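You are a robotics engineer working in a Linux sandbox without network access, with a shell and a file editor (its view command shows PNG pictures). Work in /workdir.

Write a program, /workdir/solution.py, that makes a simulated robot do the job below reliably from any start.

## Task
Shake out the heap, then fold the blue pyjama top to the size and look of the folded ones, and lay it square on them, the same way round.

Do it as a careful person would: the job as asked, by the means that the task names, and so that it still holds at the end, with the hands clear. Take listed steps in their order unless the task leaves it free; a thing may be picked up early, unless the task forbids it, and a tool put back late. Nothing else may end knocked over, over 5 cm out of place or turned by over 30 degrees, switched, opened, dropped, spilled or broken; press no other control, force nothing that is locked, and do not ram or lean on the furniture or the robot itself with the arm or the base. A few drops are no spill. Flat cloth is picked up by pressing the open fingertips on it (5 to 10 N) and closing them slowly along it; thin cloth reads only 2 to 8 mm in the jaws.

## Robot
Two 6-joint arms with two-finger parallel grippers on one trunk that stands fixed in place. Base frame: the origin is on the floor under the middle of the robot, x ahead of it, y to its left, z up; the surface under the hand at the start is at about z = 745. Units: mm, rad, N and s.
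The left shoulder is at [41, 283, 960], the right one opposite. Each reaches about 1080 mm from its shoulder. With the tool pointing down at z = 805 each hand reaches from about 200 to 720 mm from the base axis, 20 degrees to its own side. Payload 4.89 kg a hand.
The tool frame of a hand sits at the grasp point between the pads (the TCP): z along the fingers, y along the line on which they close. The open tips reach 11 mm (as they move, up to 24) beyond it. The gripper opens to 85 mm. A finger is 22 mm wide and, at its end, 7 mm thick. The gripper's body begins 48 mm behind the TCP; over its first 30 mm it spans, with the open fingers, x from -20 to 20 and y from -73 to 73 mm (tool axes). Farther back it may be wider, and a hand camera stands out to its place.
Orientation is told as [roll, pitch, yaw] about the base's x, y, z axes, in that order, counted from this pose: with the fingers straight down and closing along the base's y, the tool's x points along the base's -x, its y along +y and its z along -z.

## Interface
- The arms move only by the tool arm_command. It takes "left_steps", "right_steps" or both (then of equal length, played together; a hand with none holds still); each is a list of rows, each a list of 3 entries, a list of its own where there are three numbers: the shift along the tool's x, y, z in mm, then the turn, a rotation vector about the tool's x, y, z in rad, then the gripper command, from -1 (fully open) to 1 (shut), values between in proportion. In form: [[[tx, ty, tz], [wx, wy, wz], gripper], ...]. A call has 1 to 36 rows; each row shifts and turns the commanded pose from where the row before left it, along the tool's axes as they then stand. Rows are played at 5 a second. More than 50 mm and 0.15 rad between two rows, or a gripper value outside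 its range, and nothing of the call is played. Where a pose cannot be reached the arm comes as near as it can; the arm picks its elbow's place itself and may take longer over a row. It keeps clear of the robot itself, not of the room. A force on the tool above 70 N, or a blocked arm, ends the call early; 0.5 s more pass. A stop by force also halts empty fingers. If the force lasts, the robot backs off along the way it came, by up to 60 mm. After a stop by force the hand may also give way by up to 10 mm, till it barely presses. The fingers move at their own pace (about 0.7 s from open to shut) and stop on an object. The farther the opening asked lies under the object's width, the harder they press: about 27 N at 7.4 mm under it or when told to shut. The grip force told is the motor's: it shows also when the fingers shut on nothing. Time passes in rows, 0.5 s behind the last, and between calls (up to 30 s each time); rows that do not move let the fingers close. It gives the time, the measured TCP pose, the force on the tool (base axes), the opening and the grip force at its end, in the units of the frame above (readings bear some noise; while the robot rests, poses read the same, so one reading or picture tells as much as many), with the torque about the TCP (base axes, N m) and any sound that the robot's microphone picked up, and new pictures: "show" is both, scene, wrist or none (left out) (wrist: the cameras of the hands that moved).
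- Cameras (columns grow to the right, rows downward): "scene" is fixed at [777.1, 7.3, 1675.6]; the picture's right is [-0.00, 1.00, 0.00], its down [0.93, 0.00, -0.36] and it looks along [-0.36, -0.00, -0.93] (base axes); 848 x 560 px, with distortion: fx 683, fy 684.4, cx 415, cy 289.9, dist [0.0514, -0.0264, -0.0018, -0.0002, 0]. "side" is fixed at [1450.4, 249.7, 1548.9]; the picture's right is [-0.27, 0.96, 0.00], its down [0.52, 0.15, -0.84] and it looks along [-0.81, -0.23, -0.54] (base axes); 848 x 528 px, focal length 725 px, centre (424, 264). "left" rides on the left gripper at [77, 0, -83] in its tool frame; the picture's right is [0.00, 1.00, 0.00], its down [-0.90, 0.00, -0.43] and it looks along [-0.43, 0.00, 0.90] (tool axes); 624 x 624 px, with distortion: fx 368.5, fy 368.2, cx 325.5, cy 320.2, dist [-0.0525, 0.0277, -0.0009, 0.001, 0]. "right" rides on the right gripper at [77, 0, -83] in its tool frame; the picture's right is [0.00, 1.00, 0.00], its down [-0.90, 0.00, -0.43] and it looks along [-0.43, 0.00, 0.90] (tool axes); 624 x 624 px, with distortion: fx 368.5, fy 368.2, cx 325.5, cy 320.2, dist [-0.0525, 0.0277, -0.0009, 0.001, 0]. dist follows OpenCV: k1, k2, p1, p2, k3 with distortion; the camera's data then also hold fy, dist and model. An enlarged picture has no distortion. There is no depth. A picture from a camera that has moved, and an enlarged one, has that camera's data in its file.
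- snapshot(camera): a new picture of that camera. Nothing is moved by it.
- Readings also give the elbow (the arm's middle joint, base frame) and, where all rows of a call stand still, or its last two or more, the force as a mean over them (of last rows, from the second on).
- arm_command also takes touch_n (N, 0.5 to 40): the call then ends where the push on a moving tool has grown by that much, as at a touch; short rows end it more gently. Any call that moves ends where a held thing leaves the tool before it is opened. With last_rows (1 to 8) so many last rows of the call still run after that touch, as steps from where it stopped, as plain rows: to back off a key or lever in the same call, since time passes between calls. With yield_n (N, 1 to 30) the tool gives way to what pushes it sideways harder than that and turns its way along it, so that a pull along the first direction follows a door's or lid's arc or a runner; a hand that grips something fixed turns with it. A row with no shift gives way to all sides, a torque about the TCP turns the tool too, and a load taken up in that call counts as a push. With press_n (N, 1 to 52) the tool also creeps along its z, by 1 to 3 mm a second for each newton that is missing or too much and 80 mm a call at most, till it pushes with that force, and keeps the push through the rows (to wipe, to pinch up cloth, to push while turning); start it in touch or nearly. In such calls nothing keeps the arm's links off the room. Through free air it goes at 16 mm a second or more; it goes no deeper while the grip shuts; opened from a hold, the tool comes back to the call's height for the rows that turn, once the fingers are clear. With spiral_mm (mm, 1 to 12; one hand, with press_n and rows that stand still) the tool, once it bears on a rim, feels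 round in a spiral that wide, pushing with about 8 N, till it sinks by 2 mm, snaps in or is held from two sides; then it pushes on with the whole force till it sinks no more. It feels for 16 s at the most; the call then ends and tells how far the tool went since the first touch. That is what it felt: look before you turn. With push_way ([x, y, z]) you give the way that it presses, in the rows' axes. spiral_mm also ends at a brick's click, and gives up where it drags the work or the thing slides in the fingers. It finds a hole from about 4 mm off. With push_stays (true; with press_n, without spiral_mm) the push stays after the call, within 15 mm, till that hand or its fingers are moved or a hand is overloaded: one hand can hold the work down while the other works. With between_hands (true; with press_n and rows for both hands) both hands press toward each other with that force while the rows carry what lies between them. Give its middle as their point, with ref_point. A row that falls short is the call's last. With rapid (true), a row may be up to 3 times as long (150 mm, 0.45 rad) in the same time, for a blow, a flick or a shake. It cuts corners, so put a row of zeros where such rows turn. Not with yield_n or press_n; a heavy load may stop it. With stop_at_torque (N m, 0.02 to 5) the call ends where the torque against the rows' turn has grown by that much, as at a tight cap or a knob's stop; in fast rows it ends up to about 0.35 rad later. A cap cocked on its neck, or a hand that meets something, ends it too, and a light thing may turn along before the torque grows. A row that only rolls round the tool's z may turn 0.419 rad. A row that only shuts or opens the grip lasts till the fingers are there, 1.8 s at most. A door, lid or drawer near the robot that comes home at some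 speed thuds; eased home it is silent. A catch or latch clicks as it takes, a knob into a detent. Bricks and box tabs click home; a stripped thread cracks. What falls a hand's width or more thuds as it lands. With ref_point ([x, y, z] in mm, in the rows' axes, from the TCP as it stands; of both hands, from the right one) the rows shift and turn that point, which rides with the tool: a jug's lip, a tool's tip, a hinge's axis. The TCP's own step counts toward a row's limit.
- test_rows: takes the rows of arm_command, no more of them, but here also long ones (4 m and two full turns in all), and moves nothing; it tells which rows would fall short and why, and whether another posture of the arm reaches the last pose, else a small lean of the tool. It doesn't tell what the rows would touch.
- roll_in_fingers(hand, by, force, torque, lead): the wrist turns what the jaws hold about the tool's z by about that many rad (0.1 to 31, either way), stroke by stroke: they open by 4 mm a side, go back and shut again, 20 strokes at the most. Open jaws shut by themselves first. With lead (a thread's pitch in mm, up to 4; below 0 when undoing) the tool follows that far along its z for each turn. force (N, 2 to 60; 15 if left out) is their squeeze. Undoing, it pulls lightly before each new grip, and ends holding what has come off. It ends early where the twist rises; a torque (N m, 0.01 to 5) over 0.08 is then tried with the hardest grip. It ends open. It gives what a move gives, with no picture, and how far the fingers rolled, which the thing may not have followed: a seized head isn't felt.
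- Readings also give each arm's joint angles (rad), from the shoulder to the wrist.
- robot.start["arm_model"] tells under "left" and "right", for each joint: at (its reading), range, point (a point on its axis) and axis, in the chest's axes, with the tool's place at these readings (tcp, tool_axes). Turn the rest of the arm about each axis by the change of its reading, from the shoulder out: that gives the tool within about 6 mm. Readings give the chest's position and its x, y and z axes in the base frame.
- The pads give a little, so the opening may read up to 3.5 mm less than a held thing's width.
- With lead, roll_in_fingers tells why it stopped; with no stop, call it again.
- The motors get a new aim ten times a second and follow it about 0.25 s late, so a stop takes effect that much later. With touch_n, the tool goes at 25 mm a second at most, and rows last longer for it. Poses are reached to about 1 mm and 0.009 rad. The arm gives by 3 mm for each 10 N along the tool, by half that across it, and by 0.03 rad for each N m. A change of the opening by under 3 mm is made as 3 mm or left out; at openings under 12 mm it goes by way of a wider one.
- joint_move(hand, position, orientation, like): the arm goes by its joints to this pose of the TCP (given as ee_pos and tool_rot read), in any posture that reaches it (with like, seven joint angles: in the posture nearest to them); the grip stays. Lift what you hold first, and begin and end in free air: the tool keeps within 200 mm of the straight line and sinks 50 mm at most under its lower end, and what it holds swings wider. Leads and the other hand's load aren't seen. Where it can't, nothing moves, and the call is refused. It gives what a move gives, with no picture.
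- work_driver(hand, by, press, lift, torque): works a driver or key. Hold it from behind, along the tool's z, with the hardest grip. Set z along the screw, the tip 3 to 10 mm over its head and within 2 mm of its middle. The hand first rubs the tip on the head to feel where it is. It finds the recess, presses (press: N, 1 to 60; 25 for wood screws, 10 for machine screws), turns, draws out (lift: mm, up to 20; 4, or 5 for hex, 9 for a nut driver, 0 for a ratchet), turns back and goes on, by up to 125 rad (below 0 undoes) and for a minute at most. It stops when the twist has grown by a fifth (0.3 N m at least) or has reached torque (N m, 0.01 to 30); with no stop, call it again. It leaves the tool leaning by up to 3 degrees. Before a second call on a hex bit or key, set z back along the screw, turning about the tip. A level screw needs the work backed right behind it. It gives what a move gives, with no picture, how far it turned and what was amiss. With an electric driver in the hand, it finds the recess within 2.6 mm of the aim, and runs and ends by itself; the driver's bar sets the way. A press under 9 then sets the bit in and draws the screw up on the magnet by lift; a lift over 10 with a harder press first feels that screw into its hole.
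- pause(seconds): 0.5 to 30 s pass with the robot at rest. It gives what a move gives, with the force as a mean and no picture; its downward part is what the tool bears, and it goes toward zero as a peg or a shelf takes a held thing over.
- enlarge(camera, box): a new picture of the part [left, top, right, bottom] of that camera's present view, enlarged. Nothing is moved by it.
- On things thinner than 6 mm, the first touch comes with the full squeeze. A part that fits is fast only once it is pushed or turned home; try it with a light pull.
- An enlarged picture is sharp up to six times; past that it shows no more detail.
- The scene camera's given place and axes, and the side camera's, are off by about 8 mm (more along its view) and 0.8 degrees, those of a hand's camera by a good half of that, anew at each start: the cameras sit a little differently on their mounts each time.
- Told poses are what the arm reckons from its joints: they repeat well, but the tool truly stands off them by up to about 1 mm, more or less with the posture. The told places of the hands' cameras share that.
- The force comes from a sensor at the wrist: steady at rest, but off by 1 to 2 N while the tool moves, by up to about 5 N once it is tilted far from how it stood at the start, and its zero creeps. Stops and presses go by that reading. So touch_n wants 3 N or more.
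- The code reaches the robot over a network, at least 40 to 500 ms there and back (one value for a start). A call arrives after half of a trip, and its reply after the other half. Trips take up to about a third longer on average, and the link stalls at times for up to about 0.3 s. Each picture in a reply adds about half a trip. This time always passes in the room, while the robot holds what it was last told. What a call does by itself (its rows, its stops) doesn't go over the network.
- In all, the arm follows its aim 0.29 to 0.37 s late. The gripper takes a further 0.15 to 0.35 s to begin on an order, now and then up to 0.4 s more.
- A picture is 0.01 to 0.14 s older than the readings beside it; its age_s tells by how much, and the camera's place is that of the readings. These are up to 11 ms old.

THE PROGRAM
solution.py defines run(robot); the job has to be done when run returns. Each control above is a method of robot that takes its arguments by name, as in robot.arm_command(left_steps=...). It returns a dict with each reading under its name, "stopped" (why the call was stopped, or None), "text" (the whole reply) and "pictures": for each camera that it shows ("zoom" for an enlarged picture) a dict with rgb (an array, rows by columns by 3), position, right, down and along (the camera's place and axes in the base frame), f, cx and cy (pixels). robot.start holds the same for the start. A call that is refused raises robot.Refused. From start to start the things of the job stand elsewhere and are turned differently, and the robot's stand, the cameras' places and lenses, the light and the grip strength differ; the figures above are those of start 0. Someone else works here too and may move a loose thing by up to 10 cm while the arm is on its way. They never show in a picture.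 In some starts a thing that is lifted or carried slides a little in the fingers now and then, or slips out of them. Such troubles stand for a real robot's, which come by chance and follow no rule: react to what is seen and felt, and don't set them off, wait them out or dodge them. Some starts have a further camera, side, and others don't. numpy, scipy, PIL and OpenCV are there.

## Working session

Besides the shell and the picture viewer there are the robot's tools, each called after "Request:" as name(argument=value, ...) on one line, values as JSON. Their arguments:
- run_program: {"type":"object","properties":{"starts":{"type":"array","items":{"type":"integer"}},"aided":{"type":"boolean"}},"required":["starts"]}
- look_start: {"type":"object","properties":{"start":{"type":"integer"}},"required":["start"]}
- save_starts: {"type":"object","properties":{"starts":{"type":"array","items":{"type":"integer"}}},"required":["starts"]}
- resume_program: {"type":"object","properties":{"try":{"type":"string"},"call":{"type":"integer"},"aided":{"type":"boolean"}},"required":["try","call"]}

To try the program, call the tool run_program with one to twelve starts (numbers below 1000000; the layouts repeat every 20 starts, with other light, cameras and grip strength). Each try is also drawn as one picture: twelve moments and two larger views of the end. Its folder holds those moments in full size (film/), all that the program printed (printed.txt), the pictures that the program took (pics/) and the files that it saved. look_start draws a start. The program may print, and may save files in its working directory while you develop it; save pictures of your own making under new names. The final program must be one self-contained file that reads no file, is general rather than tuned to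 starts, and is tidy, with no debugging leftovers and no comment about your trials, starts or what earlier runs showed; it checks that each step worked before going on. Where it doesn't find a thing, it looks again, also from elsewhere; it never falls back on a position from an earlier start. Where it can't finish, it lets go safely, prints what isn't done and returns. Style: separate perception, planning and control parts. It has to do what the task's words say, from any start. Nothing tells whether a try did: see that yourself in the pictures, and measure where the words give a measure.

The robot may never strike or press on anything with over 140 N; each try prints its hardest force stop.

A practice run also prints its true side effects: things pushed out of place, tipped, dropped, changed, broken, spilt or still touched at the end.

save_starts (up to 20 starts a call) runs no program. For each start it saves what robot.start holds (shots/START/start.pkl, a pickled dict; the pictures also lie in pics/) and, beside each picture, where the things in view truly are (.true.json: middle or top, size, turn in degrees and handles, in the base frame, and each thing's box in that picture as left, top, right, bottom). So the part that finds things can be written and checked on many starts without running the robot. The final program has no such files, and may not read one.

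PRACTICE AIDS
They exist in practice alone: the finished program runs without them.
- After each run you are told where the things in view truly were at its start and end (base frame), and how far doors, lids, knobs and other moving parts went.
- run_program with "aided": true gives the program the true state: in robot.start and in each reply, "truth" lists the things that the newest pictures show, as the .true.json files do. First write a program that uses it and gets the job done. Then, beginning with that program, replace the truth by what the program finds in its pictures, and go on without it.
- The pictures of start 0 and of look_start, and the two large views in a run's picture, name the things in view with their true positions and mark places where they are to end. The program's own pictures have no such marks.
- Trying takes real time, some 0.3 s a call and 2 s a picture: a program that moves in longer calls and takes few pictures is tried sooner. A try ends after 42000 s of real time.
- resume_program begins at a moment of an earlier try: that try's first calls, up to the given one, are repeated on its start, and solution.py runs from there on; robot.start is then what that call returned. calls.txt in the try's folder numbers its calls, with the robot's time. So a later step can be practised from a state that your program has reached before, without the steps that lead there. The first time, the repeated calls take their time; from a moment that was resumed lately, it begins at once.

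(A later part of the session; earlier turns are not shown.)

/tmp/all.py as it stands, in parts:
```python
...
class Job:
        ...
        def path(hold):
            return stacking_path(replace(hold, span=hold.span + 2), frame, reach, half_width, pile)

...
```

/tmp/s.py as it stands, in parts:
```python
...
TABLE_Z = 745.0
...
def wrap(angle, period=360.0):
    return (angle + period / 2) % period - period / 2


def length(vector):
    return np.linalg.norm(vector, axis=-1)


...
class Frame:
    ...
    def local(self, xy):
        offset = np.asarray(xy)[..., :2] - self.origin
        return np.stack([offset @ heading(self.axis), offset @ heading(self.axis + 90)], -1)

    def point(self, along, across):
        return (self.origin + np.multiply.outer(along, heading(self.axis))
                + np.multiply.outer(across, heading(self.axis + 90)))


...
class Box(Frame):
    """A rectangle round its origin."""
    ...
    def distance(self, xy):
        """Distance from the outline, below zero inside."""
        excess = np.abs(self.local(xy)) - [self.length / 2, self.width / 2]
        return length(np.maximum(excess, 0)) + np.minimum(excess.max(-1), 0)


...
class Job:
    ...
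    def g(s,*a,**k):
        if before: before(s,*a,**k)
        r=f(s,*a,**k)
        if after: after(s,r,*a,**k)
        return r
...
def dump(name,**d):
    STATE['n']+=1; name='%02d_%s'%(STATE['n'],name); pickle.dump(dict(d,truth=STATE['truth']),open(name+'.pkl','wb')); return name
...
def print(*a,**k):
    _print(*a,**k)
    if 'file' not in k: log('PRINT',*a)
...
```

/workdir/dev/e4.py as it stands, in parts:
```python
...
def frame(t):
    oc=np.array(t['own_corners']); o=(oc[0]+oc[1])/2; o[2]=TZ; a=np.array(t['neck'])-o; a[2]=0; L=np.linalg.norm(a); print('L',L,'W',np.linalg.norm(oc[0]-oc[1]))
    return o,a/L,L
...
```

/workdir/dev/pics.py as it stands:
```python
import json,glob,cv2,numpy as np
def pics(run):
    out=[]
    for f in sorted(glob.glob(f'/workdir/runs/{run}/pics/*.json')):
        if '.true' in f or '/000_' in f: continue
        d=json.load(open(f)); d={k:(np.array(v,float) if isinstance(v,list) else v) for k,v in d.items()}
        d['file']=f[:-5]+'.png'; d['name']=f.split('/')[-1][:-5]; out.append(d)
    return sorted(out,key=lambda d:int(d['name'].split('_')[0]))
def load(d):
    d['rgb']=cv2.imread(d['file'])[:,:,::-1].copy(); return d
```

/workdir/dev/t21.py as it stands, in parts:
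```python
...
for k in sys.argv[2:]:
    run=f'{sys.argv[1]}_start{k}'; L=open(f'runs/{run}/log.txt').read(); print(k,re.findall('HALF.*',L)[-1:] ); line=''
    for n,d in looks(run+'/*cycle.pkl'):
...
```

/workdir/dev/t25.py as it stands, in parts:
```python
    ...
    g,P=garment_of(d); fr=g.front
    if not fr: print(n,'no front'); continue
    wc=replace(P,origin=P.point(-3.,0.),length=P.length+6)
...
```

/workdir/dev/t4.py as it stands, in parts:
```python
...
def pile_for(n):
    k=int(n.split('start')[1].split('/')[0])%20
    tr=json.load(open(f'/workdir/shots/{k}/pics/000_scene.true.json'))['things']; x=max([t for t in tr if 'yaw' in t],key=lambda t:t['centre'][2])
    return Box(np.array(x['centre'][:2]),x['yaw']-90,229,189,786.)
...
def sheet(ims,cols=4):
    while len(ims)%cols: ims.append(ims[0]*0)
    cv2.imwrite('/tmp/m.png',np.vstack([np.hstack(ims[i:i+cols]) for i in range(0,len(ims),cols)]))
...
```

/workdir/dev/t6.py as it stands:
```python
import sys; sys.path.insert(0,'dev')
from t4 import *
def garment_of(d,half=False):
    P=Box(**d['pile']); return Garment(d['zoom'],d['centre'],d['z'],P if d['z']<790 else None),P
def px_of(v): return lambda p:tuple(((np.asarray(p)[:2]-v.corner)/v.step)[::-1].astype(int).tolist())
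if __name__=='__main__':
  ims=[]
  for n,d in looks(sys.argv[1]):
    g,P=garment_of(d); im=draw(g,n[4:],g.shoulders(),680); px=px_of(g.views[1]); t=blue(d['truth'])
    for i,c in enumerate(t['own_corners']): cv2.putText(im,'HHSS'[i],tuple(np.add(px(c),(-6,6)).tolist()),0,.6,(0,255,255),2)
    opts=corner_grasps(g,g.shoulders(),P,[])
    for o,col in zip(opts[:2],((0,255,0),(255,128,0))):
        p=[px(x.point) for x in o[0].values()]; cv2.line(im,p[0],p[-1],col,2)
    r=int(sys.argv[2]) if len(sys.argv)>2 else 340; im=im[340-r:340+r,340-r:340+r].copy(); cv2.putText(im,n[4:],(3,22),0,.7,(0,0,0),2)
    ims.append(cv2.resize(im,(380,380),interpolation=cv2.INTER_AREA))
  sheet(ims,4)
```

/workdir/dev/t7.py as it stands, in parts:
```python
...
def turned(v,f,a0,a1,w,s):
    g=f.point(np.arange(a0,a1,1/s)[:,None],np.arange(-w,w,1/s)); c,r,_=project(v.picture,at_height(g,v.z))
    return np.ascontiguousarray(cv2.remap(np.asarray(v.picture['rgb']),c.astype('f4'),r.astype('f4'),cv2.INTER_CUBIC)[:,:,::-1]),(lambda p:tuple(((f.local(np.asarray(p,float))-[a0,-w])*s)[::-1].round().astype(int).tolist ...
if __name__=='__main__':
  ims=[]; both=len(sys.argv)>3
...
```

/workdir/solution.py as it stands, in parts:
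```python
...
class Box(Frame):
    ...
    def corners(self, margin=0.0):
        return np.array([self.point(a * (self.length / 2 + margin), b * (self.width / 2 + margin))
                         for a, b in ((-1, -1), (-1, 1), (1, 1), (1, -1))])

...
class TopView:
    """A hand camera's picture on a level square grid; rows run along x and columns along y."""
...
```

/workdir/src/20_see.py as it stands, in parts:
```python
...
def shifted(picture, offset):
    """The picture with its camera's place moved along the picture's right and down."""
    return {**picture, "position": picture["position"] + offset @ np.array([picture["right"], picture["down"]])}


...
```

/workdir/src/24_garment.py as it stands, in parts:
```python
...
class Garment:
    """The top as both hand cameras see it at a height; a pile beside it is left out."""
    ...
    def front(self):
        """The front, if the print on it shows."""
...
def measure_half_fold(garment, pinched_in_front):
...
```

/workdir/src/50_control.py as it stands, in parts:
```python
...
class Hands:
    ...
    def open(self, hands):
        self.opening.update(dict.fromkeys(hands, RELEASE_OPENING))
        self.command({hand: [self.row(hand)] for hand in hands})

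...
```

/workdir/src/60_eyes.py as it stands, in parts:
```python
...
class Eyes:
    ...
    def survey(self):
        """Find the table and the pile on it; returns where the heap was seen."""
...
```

Request:
run_program(starts=[312,313,314,315,316,317,318,319,320,321,322,323], aided=false)

```text
start 312: the program ran to its end; ended at 437 s after 239 calls; force stops 0; side effects: none; picture: runs/027_start312/film.png
truly, at the start (base frame, mm): blue pyjama top middle [778.0, -241.0, 777.0], its own corners (two of the hem, then the upper outer ends) [[707.0, -192.0, 747.0], [775.0, -233.0, 746.0], [742.0, -345.0, 746.0], [790.0, -149.0, 746.0]], the middle of its top edge [822.0, -325.0, 747.0], 21% lying open; folded pyjama top middle [589.0, -11.0, 776.0], turned 141.0 degrees; folded pyjama top middle [581.0, -12.0, 755.0], turned 138.0 degrees
truly, at the end (base frame, mm): blue pyjama top middle [597.0, -8.0, 800.0], its own corners (two of the hem, then the upper outer ends) [[548.0, -90.0, 788.0], [531.0, -42.0, 799.0], [618.0, -34.0, 801.0], [569.0, -4.0, 787.0]], the middle of its top edge [533.0, -77.0, 809.0], 28% lying open; folded pyjama top middle [589.0, -11.0, 776.0], turned 141.0 degrees; folded pyjama top middle [581.0, -13.0, 755.0], turned 138.0 degrees
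Looking again, as it sticks out over the pile
The top lies folded on the pile.

start 313: the program ran to its end; ended at 231 s after 115 calls; force stops 0; side effects: none; picture: runs/027_start313/film.png
truly, at the start (base frame, mm): blue pyjama top middle [707.0, -312.0, 777.0], its own corners (two of the hem, then the upper outer ends) [[636.0, -263.0, 747.0], [704.0, -304.0, 746.0], [672.0, -416.0, 746.0], [719.0, -220.0, 746.0]], the middle of its top edge [751.0, -395.0, 747.0], 21% lying open; folded pyjama top middle [536.0, -105.0, 776.0], turned 140.0 degrees; folded pyjama top middle [528.0, -106.0, 755.0], turned 138.0 degrees
truly, at the end (base frame, mm): blue pyjama top middle [542.0, -103.0, 800.0], its own corners (two of the hem, then the upper outer ends) [[508.0, -181.0, 793.0], [470.0, -152.0, 788.0], [531.0, -132.0, 802.0], [502.0, -110.0, 787.0]], the middle of its top edge [458.0, -188.0, 789.0], 28% lying open; folded pyjama top middle [536.0, -105.0, 776.0], turned 140.0 degrees; folded pyjama top middle [528.0, -106.0, 755.0], turned 138.0 degrees
The top lies folded on the pile.

start 314: the program ran to its end; ended at 223 s after 110 calls; force stops 0; side effects: none; picture: runs/027_start314/film.png
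truly, at the start (base frame, mm): blue pyjama top middle [743.0, -206.0, 777.0], its own corners (two of the hem, then the upper outer ends) [[672.0, -156.0, 747.0], [740.0, -198.0, 746.0], [707.0, -310.0, 746.0], [755.0, -113.0, 746.0]], the middle of its top edge [786.0, -289.0, 747.0], 21% lying open; folded pyjama top middle [526.0, 32.0, 776.0], turned 142.0 degrees; folded pyjama top middle [518.0, 31.0, 755.0], turned 139.0 degrees
truly, at the end (base frame, mm): blue pyjama top middle [535.0, 38.0, 802.0], its own corners (two of the hem, then the upper outer ends) [[483.0, -18.0, 795.0], [480.0, -17.0, 798.0], [556.0, 21.0, 813.0], [505.0, 17.0, 788.0]], the middle of its top edge [451.0, -58.0, 800.0], 27% lying open; folded pyjama top middle [526.0, 32.0, 776.0], turned 142.0 degrees; folded pyjama top middle [518.0, 31.0, 755.0], turned 139.0 degrees
The top lies folded on the pile.

start 315: the program ran to its end; ended at 224 s after 111 calls; force stops 0; side effects: none; picture: runs/027_start315/film.png
truly, at the start (base frame, mm): blue pyjama top middle [728.0, -218.0, 777.0], its own corners (two of the hem, then the upper outer ends) [[799.0, -268.0, 747.0], [731.0, -226.0, 746.0], [764.0, -114.0, 746.0], [716.0, -311.0, 746.0]], the middle of its top edge [684.0, -135.0, 747.0], 20% lying open; folded pyjama top middle [572.0, -19.0, 776.0], turned 135.0 degrees; folded pyjama top middle [564.0, -19.0, 755.0], turned 132.0 degrees
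truly, at the end (base frame, mm): blue pyjama top middle [579.0, -8.0, 801.0], its own corners (two of the hem, then the upper outer ends) [[521.0, -87.0, 788.0], [495.0, -17.0, 800.0], [585.0, 26.0, 790.0], [581.0, -15.0, 798.0]], the middle of its top edge [515.0, -84.0, 803.0], 27% lying open; folded pyjama top middle [572.0, -19.0, 776.0], turned 135.0 degrees; folded pyjama top middle [564.0, -19.0, 755.0], turned 132.0 degrees
The top lies folded on the pile.

start 316: the program ran to its end; ended at 219 s after 110 calls; force stops 0; side effects: none; picture: runs/027_start316/film.png
truly, at the start (base frame, mm): blue pyjama top middle [778.0, -241.0, 777.0], its own corners (two of the hem, then the upper outer ends) [[707.0, -192.0, 747.0], [775.0, -233.0, 746.0], [742.0, -345.0, 746.0], [790.0, -149.0, 746.0]], the middle of its top edge [822.0, -325.0, 747.0], 21% lying open; folded pyjama top middle [607.0, -49.0, 776.0], turned 125.0 degrees; folded pyjama top middle [599.0, -48.0, 755.0], turned 122.0 degrees
truly, at the end (base frame, mm): blue pyjama top middle [610.0, -46.0, 802.0], its own corners (two of the hem, then the upper outer ends) [[549.0, -75.0, 788.0], [510.0, -82.0, 788.0], [626.0, -73.0, 811.0], [576.0, -59.0, 796.0]], the middle of its top edge [510.0, -116.0, 804.0], 27% lying open; folded pyjama top middle [607.0, -49.0, 776.0], turned 125.0 degrees; folded pyjama top middle [599.0, -48.0, 755.0], turned 122.0 degrees
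The top lies folded on the pile.

start 317: the program ran to its end; ended at 199 s after 116 calls; force stops 0; side effects: none; picture: runs/027_start317/film.png
truly, at the start (base frame, mm): blue pyjama top middle [743.0, -200.0, 777.0], its own corners (two of the hem, then the upper outer ends) [[781.0, -177.0, 746.0], [760.0, -225.0, 747.0], [672.0, -289.0, 746.0], [732.0, -135.0, 746.0]], the middle of its top edge [717.0, -223.0, 789.0], 19% lying open; folded pyjama top middle [558.0, 26.0, 776.0], turned 113.0 degrees; folded pyjama top middle [551.0, 29.0, 755.0], turned 110.0 degrees
truly, at the end (base frame, mm): blue pyjama top middle [576.0, 31.0, 801.0], its own corners (two of the hem, then the upper outer ends) [[512.0, 13.0, 790.0], [486.0, 27.0, 789.0], [562.0, -5.0, 804.0], [546.0, 41.0, 791.0]], the middle of its top edge [454.0, -17.0, 788.0], 30% lying open; folded pyjama top middle [558.0, 26.0, 776.0], turned 113.0 degrees; folded pyjama top middle [551.0, 29.0, 755.0], turned 110.0 degrees
The top lies folded on the pile.

start 318: the program ran to its end; ended at 615 s after 328 calls; force stops 0; side effects: none; picture: runs/027_start318/film.png
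truly, at the start (base frame, mm): blue pyjama top middle [814.0, -271.0, 777.0], its own corners (two of the hem, then the upper outer ends) [[851.0, -247.0, 746.0], [830.0, -296.0, 747.0], [743.0, -359.0, 746.0], [802.0, -206.0, 746.0]], the middle of its top edge [788.0, -294.0, 789.0], 19% lying open; folded pyjama top middle [597.0, -28.0, 776.0], turned 142.0 degrees; folded pyjama top middle [589.0, -30.0, 755.0], turned 139.0 degrees
truly, at the end (base frame, mm): blue pyjama top middle [603.0, -22.0, 800.0], its own corners (two of the hem, then the upper outer ends) [[556.0, -82.0, 791.0], [521.0, -62.0, 800.0], [606.0, -72.0, 798.0], [571.0, -33.0, 787.0]], the middle of its top edge [544.0, -110.0, 788.0], 28% lying open; folded pyjama top middle [597.0, -28.0, 776.0], turned 142.0 degrees; folded pyjama top middle [589.0, -30.0, 755.0], turned 139.0 degrees
Looking again, as it sticks out over the pile
The top lies folded on the pile.

start 319: the program ran to its end; ended at 472 s after 237 calls; force stops 0; side effects: none; picture: runs/027_start319/film.png
truly, at the start (base frame, mm): blue pyjama top middle [657.0, -294.0, 777.0], its own corners (two of the hem, then the upper outer ends) [[620.0, -318.0, 746.0], [640.0, -270.0, 747.0], [728.0, -206.0, 746.0], [669.0, -360.0, 746.0]], the middle of its top edge [683.0, -271.0, 789.0], 20% lying open; folded pyjama top middle [504.0, -80.0, 776.0], turned 156.0 degrees; folded pyjama top middle [497.0, -83.0, 755.0], turned 153.0 degrees
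truly, at the end (base frame, mm): blue pyjama top middle [509.0, -74.0, 800.0], its own corners (two of the hem, then the upper outer ends) [[494.0, -171.0, 788.0], [436.0, -117.0, 797.0], [532.0, -113.0, 807.0], [485.0, -88.0, 791.0]], the middle of its top edge [466.0, -171.0, 790.0], 28% lying open; folded pyjama top middle [504.0, -80.0, 776.0], turned 156.0 degrees; folded pyjama top middle [497.0, -83.0, 755.0], turned 153.0 degrees
Looking again, as it sticks out over the pile
The top lies folded on the pile.

start 320: the program ran to its end; ended at 355 s after 200 calls; force stops 0; side effects: none; picture: runs/027_start320/film.png
truly, at the start (base frame, mm): blue pyjama top middle [728.0, -218.0, 777.0], its own corners (two of the hem, then the upper outer ends) [[799.0, -268.0, 747.0], [731.0, -226.0, 746.0], [764.0, -114.0, 746.0], [716.0, -311.0, 746.0]], the middle of its top edge [684.0, -135.0, 747.0], 20% lying open; folded pyjama top middle [519.0, 32.0, 776.0], turned 129.0 degrees; folded pyjama top middle [511.0, 32.0, 755.0], turned 126.0 degrees
truly, at the end (base frame, mm): blue pyjama top middle [525.0, 39.0, 800.0], its own corners (two of the hem, then the upper outer ends) [[467.0, -40.0, 788.0], [461.0, 27.0, 805.0], [525.0, -20.0, 800.0], [503.0, 38.0, 794.0]], the middle of its top edge [446.0, -33.0, 788.0], 27% lying open; folded pyjama top middle [519.0, 32.0, 776.0], turned 129.0 degrees; folded pyjama top middle [511.0, 32.0, 755.0], turned 126.0 degrees
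Looking again, as its collar and front don't lie smooth on top
The top lies folded on the pile.

start 321: the program ran to its end; ended at 192 s after 111 calls; force stops 0; side effects: none; picture: runs/027_start321/film.png
truly, at the start (base frame, mm): blue pyjama top middle [743.0, -206.0, 777.0], its own corners (two of the hem, then the upper outer ends) [[672.0, -156.0, 747.0], [740.0, -198.0, 746.0], [707.0, -310.0, 746.0], [755.0, -114.0, 746.0]], the middle of its top edge [786.0, -289.0, 747.0], 21% lying open; folded pyjama top middle [581.0, -45.0, 776.0], turned 123.0 degrees; folded pyjama top middle [573.0, -43.0, 755.0], turned 120.0 degrees
truly, at the end (base frame, mm): blue pyjama top middle [579.0, -46.0, 801.0], its own corners (two of the hem, then the upper outer ends) [[502.0, -92.0, 788.0], [494.0, -71.0, 788.0], [598.0, -73.0, 804.0], [553.0, -64.0, 787.0]], the middle of its top edge [478.0, -105.0, 797.0], 27% lying open; folded pyjama top middle [581.0, -45.0, 776.0], turned 123.0 degrees; folded pyjama top middle [573.0, -43.0, 755.0], turned 120.0 degrees
The top lies folded on the pile.

start 322: the program ran to its end; ended at 200 s after 110 calls; force stops 0; side effects: none; picture: runs/027_start322/film.png
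truly, at the start (base frame, mm): blue pyjama top middle [743.0, -206.0, 777.0], its own corners (two of the hem, then the upper outer ends) [[672.0, -156.0, 747.0], [740.0, -198.0, 746.0], [707.0, -310.0, 746.0], [755.0, -113.0, 746.0]], the middle of its top edge [786.0, -289.0, 747.0], 21% lying open; folded pyjama top middle [544.0, 21.0, 776.0], turned 143.0 degrees; folded pyjama top middle [536.0, 20.0, 755.0], turned 140.0 degrees
truly, at the end (base frame, mm): blue pyjama top middle [549.0, 24.0, 800.0], its own corners (two of the hem, then the upper outer ends) [[519.0, -52.0, 798.0], [486.0, -24.0, 789.0], [567.0, -18.0, 802.0], [506.0, 15.0, 787.0]], the middle of its top edge [465.0, -66.0, 786.0], 29% lying open; folded pyjama top middle [544.0, 21.0, 776.0], turned 143.0 degrees; folded pyjama top middle [536.0, 20.0, 755.0], turned 140.0 degrees
The top lies folded on the pile.

start 323: the program ran to its end; ended at 493 s after 239 calls; force stops 0; side effects: none; picture: runs/027_start323/film.png
truly, at the start (base frame, mm): blue pyjama top middle [727.0, -224.0, 777.0], its own corners (two of the hem, then the upper outer ends) [[690.0, -247.0, 746.0], [711.0, -199.0, 747.0], [799.0, -135.0, 746.0], [739.0, -289.0, 746.0]], the middle of its top edge [754.0, -201.0, 789.0], 20% lying open; folded pyjama top middle [594.0, -14.0, 776.0], turned 147.0 degrees; folded pyjama top middle [586.0, -16.0, 755.0], turned 144.0 degrees
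truly, at the end (base frame, mm): blue pyjama top middle [598.0, -12.0, 801.0], its own corners (two of the hem, then the upper outer ends) [[551.0, -91.0, 788.0], [492.0, -60.0, 792.0], [623.0, -43.0, 812.0], [599.0, -26.0, 796.0]], the middle of its top edge [542.0, -94.0, 802.0], 26% lying open; folded pyjama top middle [594.0, -14.0, 776.0], turned 147.0 degrees; folded pyjama top middle [586.0, -16.0, 755.0], turned 144.0 degrees
The top lies folded on the pile.
```

```bash
cd /workdir; cp -r src old/src_027; cp solution.py old/solution_027.py; ls runs/027_start312/pics | tail -8; cat runs/027_start312/pics/$(ls runs/027_start312/pics | grep json | tail -1); cat > dev/t26.py <<'EOF'
"stack views of the real program, in the true pile's frame"
import sys; sys.path.insert(0,'dev')
from t7 import *
from pics import *
def stacks(run):
    "pairs of enlarged pictures that follow a pat: the last pair, and those before a redo"
    P=pics(run); Z=[i for i,p in enumerate(P) if 'zoom' in p['name']]
    return [(P[a],P[b]) for a,b in zip(Z[::2],Z[1::2])]
def show(run,pair,title,cam=1,size=400,z=812):
    T=pile_for(run+'/'); pr=[load(p) for p in pair]; v=TopView(pr[cam],T.origin,200,z)
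    im,px=turned(v,T,-150,150,150,size/300); im=cv2.resize(im,(size,size)); cv2.polylines(im,[np.array([px(c) for c in T.corners()])],True,(0,0,255),1)
    cv2.putText(im,title,(3,16),0,.6,(0,0,255),2); return im
if __name__=='__main__':
    sheet([show(f'{sys.argv[1]}_start{k}',stacks(f'{sys.argv[1]}_start{k}')[-1],k) for k in sys.argv[2:]],4)
EOF
rm -f /tmp/m.png; python3 dev/t26.py 027 312 313 314 315 316 317 318 319 320 321 322 323; ls -la /tmp/m.png
```

```text
276_left.json
276_left.png
277_right.json
277_right.png
278_zoom.json
278_zoom.png
279_zoom.json
279_zoom.png
{"position": [591.0, -132.0, 1240.3], "right": [0.0131, 0.9706, 0.2403], "down": [0.9505, -0.0867, 0.2984], "along": [0.3104, 0.2245, -0.9237], "f": 545.6, "cx": 313.6, "cy": 485.2, "age_s": 0.042}-rw-r--r-- 1 agent agent 3046753 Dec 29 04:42 /tmp/m.png
```

View /tmp/m.png

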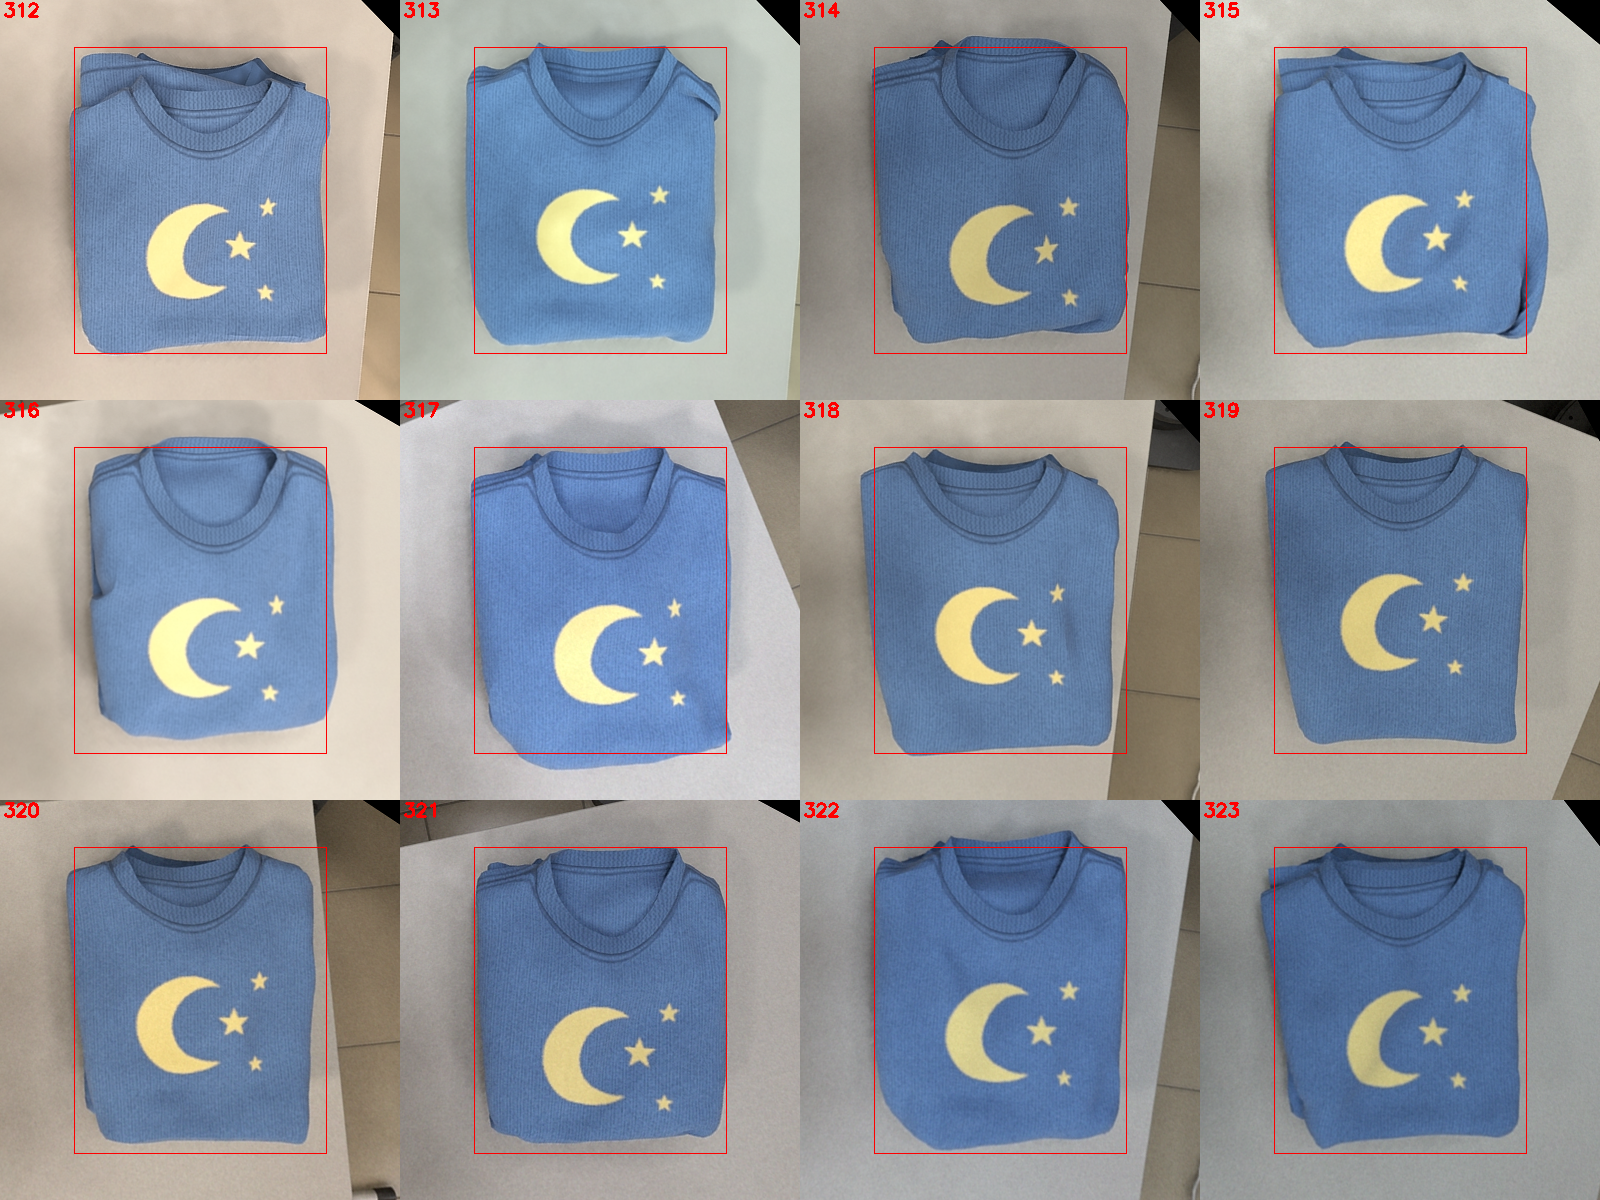

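```bash
cd /workdir; cat > dev/t27.py <<'EOF'
"replay the survey to get the camera offsets, then measure every stack view of the real program"
import sys; sys.path.insert(0,'dev')
from t7 import *
from pics import *
import pickle,os
def replay(run):
    f=f'/tmp/replay_{run}.pkl'
    P=pics(run)
    if not os.path.exists(f):
        it=iter(P)
        class E(Eyes):
            def view(s,*a): return list(map(shifted,[load(next(it)) for _ in range(2)],s.offsets))
        class H: pile=None
        e=E(H()); e.survey(); pickle.dump((e.offsets,vars(e.pile),vars(e.table)),open(f,'wb'))
    off,pile,table=pickle.load(open(f,'rb')); return P,off,Box(**pile),Box(**table)
def pairs(run):
    "all pairs of enlarged pictures, with the number of the call"
    P,off,pile,table=replay(run); Z=[p for p in P if 'zoom' in p['name']]
    return [[shifted(load(p),o) for p,o in zip(pr,off)] for pr in zip(Z[::2],Z[1::2])],pile,table
def stack_calls(run):
    "indices of the pairs that follow a pat (one-handed feel)"
def draw_stack(run,pr,title,cam=1,size=400,z=812):
    T=pile_for(run+'/'); v=TopView(pr[cam],T.origin,200,z)
    im,px=turned(v,T,-150,150,150,size/300); im=cv2.resize(im,(size,size)); cv2.polylines(im,[np.array([px(c) for c in T.corners()])],True,(0,0,255),1)
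    cv2.putText(im,title,(3,16),0,.6,(0,0,255),2); return im
def numbers(run,pr,pile):
    T=pile_for(run+'/'); g=Garment(pr,pile.origin,pile.top+28); fr=g.front
    if not fr: return 'no front'
    wc=replace(pile,origin=pile.point(-3.,0.),length=pile.length+6); l=T.local(fr.outline)
    return 'neck %.2f pleats %.0f over %.1f | beyond true box %.0f; outline along %.0f..%.0f across %.0f..%.0f; print at %s turn %.1f; pile %s %.0fx%.0f'%(fr.neckline,fr.pleats,wc.distance(fr.outline).max(),T.distance(fr.outline).max(),l[:,0].min(),l[:,0].max(),l[:,1].min(),l[:,1].max(),T.local(fr.frame.origin).round(),wrap(fr.frame.axis-T.axis),T.local(pile.origin).round(),pile.length,pile.width)
if __name__=='__main__':
    for k in sys.argv[2:]:
        run=f'{sys.argv[1]}_start{k}'; PR,pile,table=pairs(run); print(k,len(PR),numbers(run,PR[-1],pile),flush=True)
EOF
python3 dev/t27.py 027 312 313 314 315 316 317 318 319 320 321 322 323
```

```text
312 21 neck 0.99 pleats 0 over 7.7 | beyond true box 1; outline along -108..110 across -95..95; print at [-103.    3.] turn 0.9; pile [ 2. -1.] 214x178
313 9 neck 1.00 pleats 0 over 5.3 | beyond true box 2; outline along -115..110 across -97..92; print at [-106.    4.] turn -0.3; pile [ 3. -2.] 214x179
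314 9 neck 1.00 pleats 0 over 3.1 | beyond true box 1; outline along -112..110 across -95..93; print at [-91.   5.] turn 0.3; pile [ 5. -1.] 216x183
315 9 neck 0.97 pleats 0 over 11.5 | beyond true box 7; outline along -97..115 across -97..101; print at [-100.   -0.] turn 0.0; pile [ 6. -1.] 214x181
316 9 neck 1.00 pleats 0 over 4.6 | beyond true box 0; outline along -114..110 across -86..95; print at [-95.   9.] turn -2.4; pile [ 4. -0.] 217x180
317 9 neck 0.99 pleats 0 over 13.5 | beyond true box 11; outline along -107..125 across -92..91; print at [-96.   4.] turn 1.7; pile [ 4. -1.] 216x182
318 29 neck 1.00 pleats 24 over 7.9 | beyond true box 4; outline along -101..118 across -98..94; print at [-108.    3.] turn 0.4; pile [ 3. -1.] 214x178
319 21 neck 1.00 pleats 0 over 8.0 | beyond true box 2; outline along -99..115 across -96..97; print at [-112.    8.] turn -2.0; pile [ 6. -0.] 210x178
320 17 neck 0.98 pleats 0 over 4.3 | beyond true box -1; outline along -106..113 across -91..91; print at [-113.    3.] turn 0.9; pile [3. 1.] 214x178
321 9 neck 1.00 pleats 0 over 7.9 | beyond true box 4; outline along -118..103 across -88..94; print at [-98.  11.] turn -2.2; pile [4. 1.] 218x182
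322 9 neck 1.00 pleats 0 over 5.6 | beyond true box 2; outline along -116..116 across -92..96; print at [-107.   12.] turn -2.0; pile [3. 1.] 216x180
323 21 neck 1.00 pleats 0 over 7.9 | beyond true box 4; outline along -103..111 across -98..94; print at [-106.    4.] turn 0.2; pile [ 3. -1.] 213x180
```

```bash
cd /workdir; cat > dev/t28.py <<'EOF'
"rejected and final stackings, both cameras"
import sys; sys.path.insert(0,'dev')
from t27 import *
def kinds(PR,pile):
    def centre(p):
        h,w=p['rgb'].shape[:2]; d=p['along']+(w/2-p['cx'])/p['f']*p['right']+(h/2-p['cy'])/p['f']*p['down']; return (p['position']+d*(790-p['position'][2])/d[2])[:2]
    s=''.join('P' if length(centre(pr[0])-pile.origin)<90 else 'G' for pr in PR)
    return s,[i for i in range(len(s)) if s[i:i+3]=='PPP' and s[i-1]=='G' or i==len(s)-1]
if __name__=='__main__':
    ims=[]
    for k in sys.argv[2:]:
        only=k.endswith('r'); k=k.rstrip('r'); run=f'{sys.argv[1]}_start{k}'; PR,pile,table=pairs(run); s,idx=kinds(PR,pile)
        for i in idx[:-1] if only else idx[-1:]:
            print(k,s,i,numbers(run,PR[i],pile)); ims+=[draw_stack(run,PR[i],f'{k} {"rejected" if only else "final"} cam{c}',c) for c in(0,1)]
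    sheet(ims,4)
EOF
rm -f /tmp/m.png; python3 dev/t28.py 027 312r 318r 319r 320r 312 315 317 321; ls /tmp/m.png
```

```text
312 PGPGPGPGPPPGPGPGPGPGP 8 neck 1.00 pleats 0 over 15.1 | beyond true box 11; outline along -113..125 across -94..92; print at [-99.   2.] turn 2.4; pile [ 2. -1.] 214x178
318 PGPGPGPGPGPGPGPGPPPGPGPGPGPGP 16 neck 0.96 pleats 0 over 21.9 | beyond true box 17; outline along -90..132 across -97..85; print at [-93.   1.] turn 2.4; pile [ 3. -1.] 214x178
319 PGPGPGPGPGPGPPPGPGPGP 12 neck 1.00 pleats 0 over 21.5 | beyond true box 18; outline along -106..133 across -84..94; print at [-98.   5.] turn 0.9; pile [ 6. -0.] 210x178
320 PGPGPGPGPPPGPGPGP 8 neck 0.92 pleats 190 over 27.1 | beyond true box 23; outline along -104..137 across -100..91; print at [-113.    5.] turn 1.2; pile [3. 1.] 214x178
312 PGPGPGPGPPPGPGPGPGPGP 20 neck 0.99 pleats 0 over 7.7 | beyond true box 1; outline along -108..110 across -95..95; print at [-103.    3.] turn 0.9; pile [ 2. -1.] 214x178
315 PGPGPGPGP 8 neck 0.97 pleats 0 over 11.5 | beyond true box 7; outline along -97..115 across -97..101; print at [-100.   -0.] turn 0.0; pile [ 6. -1.] 214x181
317 PGPGPGPGP 8 neck 0.99 pleats 0 over 13.5 | beyond true box 11; outline along -107..125 across -92..91; print at [-96.   4.] turn 1.7; pile [ 4. -1.] 216x182
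321 PGPGPGPGP 8 neck 1.00 pleats 0 over 7.9 | beyond true box 4; outline along -118..103 across -88..94; print at [-98.  11.] turn -2.2; pile [4. 1.] 218x182
/tmp/m.png
```

View /tmp/m.png

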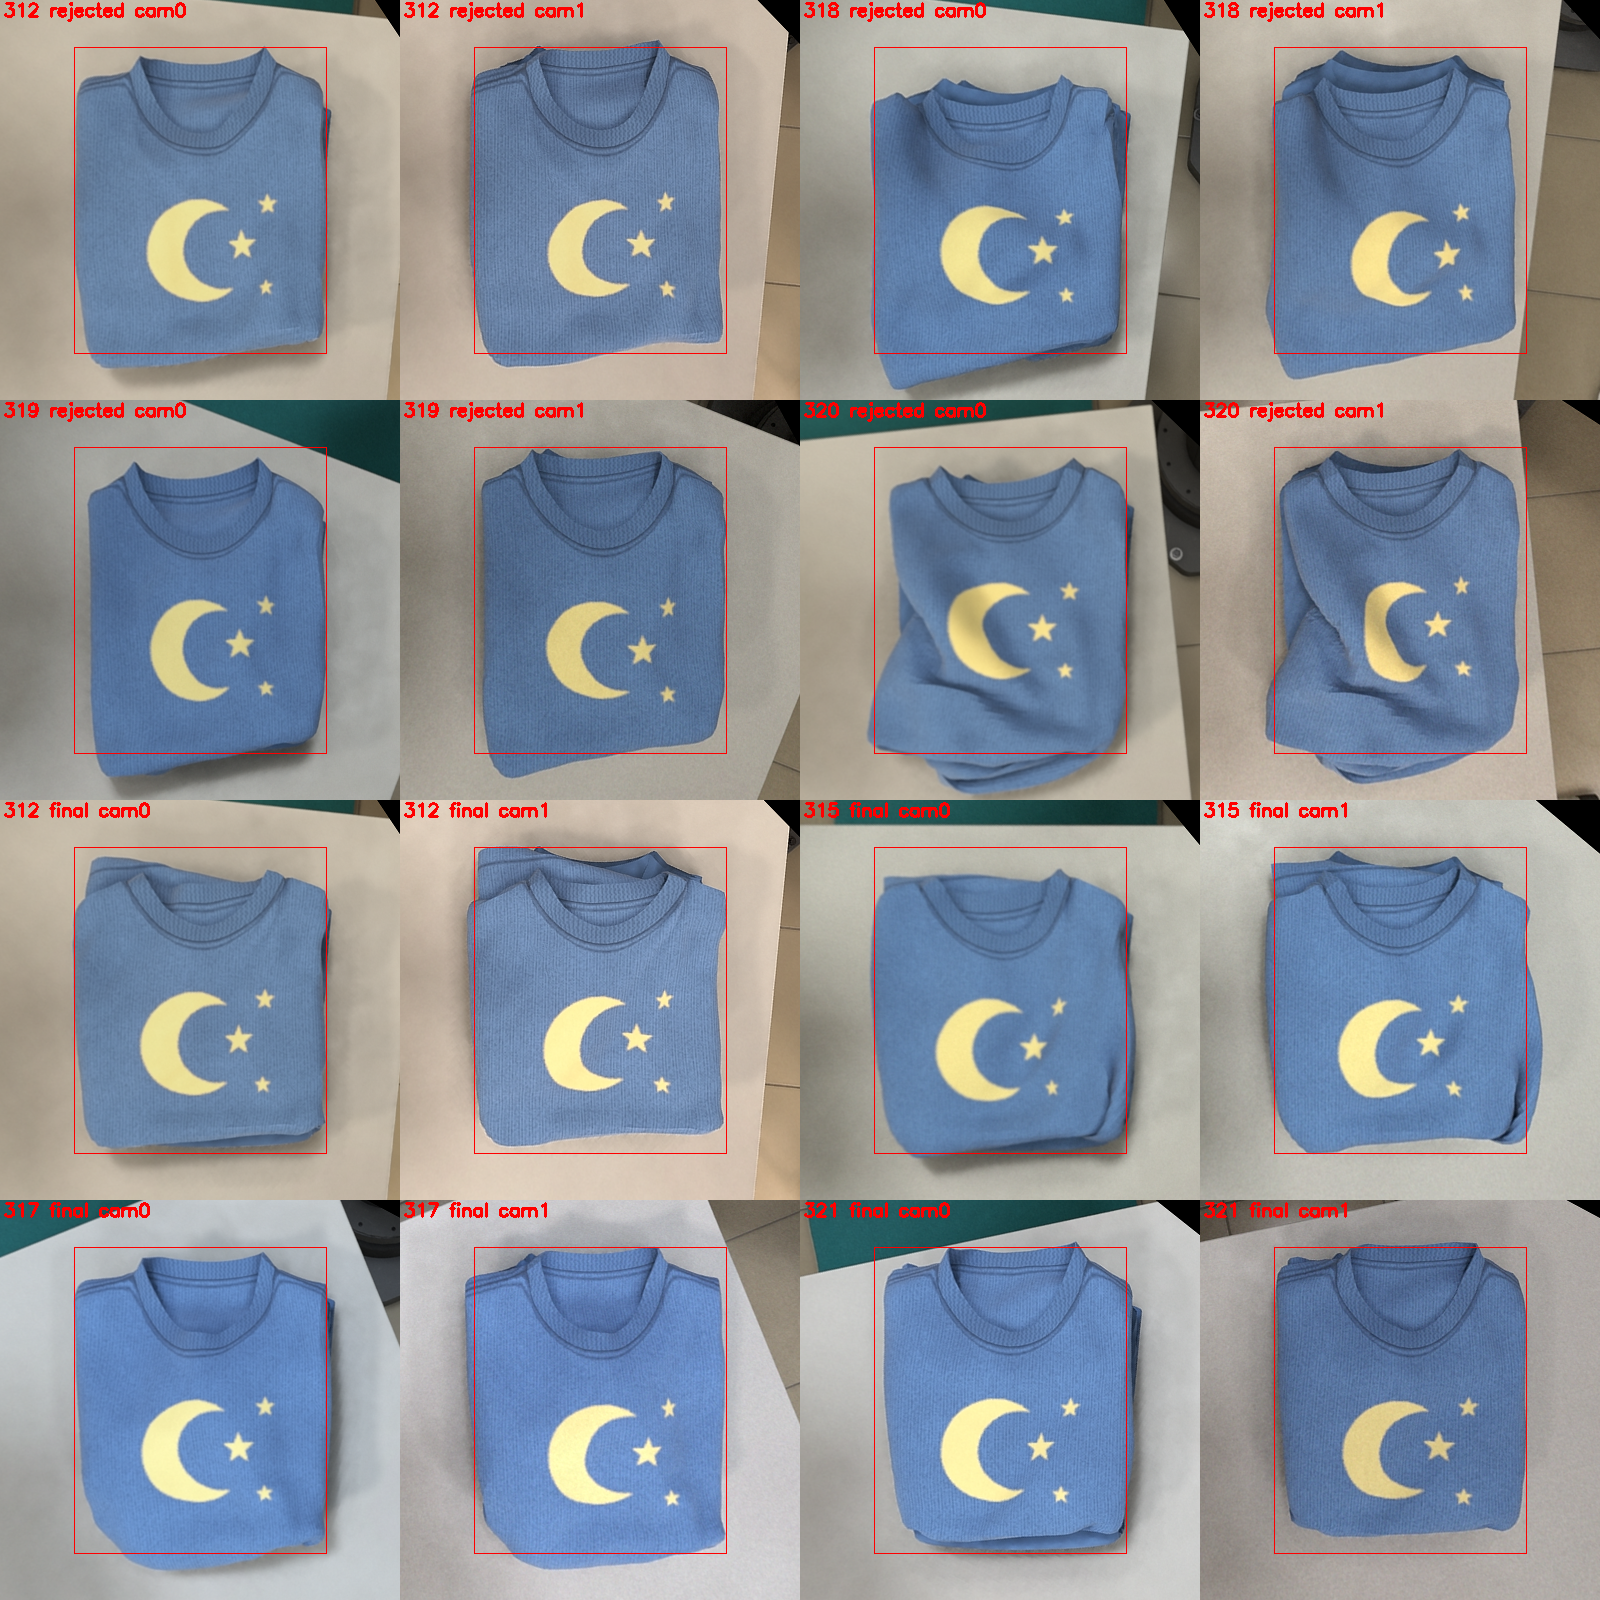

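```bash
cd /workdir; cat > dev/t29.py <<'EOF'
"half fold over stack for every stacking of the real program"
import sys; sys.path.insert(0,'dev')
from t28 import *
cols=[]
for k in sys.argv[2:]:
    run=f'{sys.argv[1]}_start{k}'; PR,pile,table=pairs(run); s,idx=kinds(PR,pile)
    for i in idx:
        pr=PR[i-1]; p=pr[0]; h,w=p['rgb'].shape[:2]; d=p['along']+(w/2-p['cx'])/p['f']*p['right']+(h/2-p['cy'])/p['f']*p['down']; c=(p['position']+d*(775-p['position'][2])/d[2])[:2]
        g=Garment(pr,c,TABLE_Z+16,pile); t=measure_half_fold(g,True); t2=measure_half_fold(g,False)
        im,px=turned(g.views[1],g.front.frame,-50,270,240,2/3); im=cv2.resize(im,(320,213))
        S=Garment(PR[i],pile.origin,pile.top+28).front; a,cc=S.frame.local(S.outline).T; ends=[a[(abs(cc-x)<6)].max() if (abs(cc-x)<6).any() else 0 for x in(-70,-45,0,45,70)]
        print(k,i,'fold %.0f collar %.0f/%.0f slope %.3f axis %.0f turn %.0f'%(t.fold,t.collar,t2.collar,t.slope,t.frame.axis,wrap(pile.axis-t.frame.axis)),'ends-fold',(np.array(ends)-t.fold).round().astype(int),'wr %.3f'%g.front.wrinkles,flush=True)
        cv2.putText(im,f'{k}/{i}',(3,16),0,.6,(0,0,255),2); cols.append(np.vstack([im,draw_stack(run,PR[i],'',1,320)[20:300]]))
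sheet(cols,6)
EOF
rm -f /tmp/m.png; python3 dev/t29.py 027 312 313 314 315 316 317 318 319 320 321 322 323; ls /tmp/m.png
```

```text
312 8 fold 210 collar -20/-20 slope -0.039 axis 159 turn -107 ends-fold [12 12  5 -2 -1] wr 0.007
312 20 fold 210 collar 0/-13 slope 0.001 axis 19 turn 33 ends-fold [ 2  1 -5 -5 -5] wr 0.011
313 8 fold 216 collar -13/-13 slope -0.021 axis 130 turn -79 ends-fold [ 1  1 -4 -5 -2] wr 0.008
314 8 fold 200 collar -10/-13 slope 0.027 axis 160 turn -108 ends-fold [ 1 -1 -4 -6 -7] wr 0.007
315 8 fold 208 collar 0/-13 slope -0.037 axis 45 turn -1 ends-fold [ 7  6 -1 -4 -1] wr 0.016
316 8 fold 197 collar -22/-22 slope -0.019 axis 134 turn -99 ends-fold [ 4  7  6 -1 -6] wr 0.007
317 8 fold 205 collar -22/-22 slope 0.035 axis 137 turn -114 ends-fold [ 6 14 12  7  3] wr 0.009
318 16 fold 201 collar -6/-13 slope -0.024 axis 18 turn 34 ends-fold [19 15  8  1 -5] wr 0.009
318 28 fold 221 collar 0/-13 slope 0.001 axis 26 turn 26 ends-fold [ 4  3  0 -2 -2] wr 0.009
319 12 fold 214 collar -13/-13 slope -0.083 axis 130 turn -64 ends-fold [16 10  1 -6 -9] wr 0.008
319 20 fold 222 collar 0/-13 slope 0.003 axis 45 turn 21 ends-fold [4 6 1 1 1] wr 0.008
320 8 fold 220 collar 0/-13 slope 0.052 axis 48 turn -8 ends-fold [15 29 25 10 -1] wr 0.009
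320 16 fold 225 collar 0/-13 slope 0.024 axis 46 turn -7 ends-fold [-2  0 -2  0  2] wr 0.008
321 8 fold 200 collar -17/-17 slope -0.035 axis 125 turn -92 ends-fold [ 0  3  0 -4 -6] wr 0.010
322 8 fold 212 collar -15/-15 slope 0.022 axis 160 turn -107 ends-fold [ 5 12  7  1 -1] wr 0.009
323 20 fold 214 collar 0/-13 slope -0.042 axis 18 turn 39 ends-fold [ 0  0 -5 -6 -5] wr 0.010
/tmp/m.png
```

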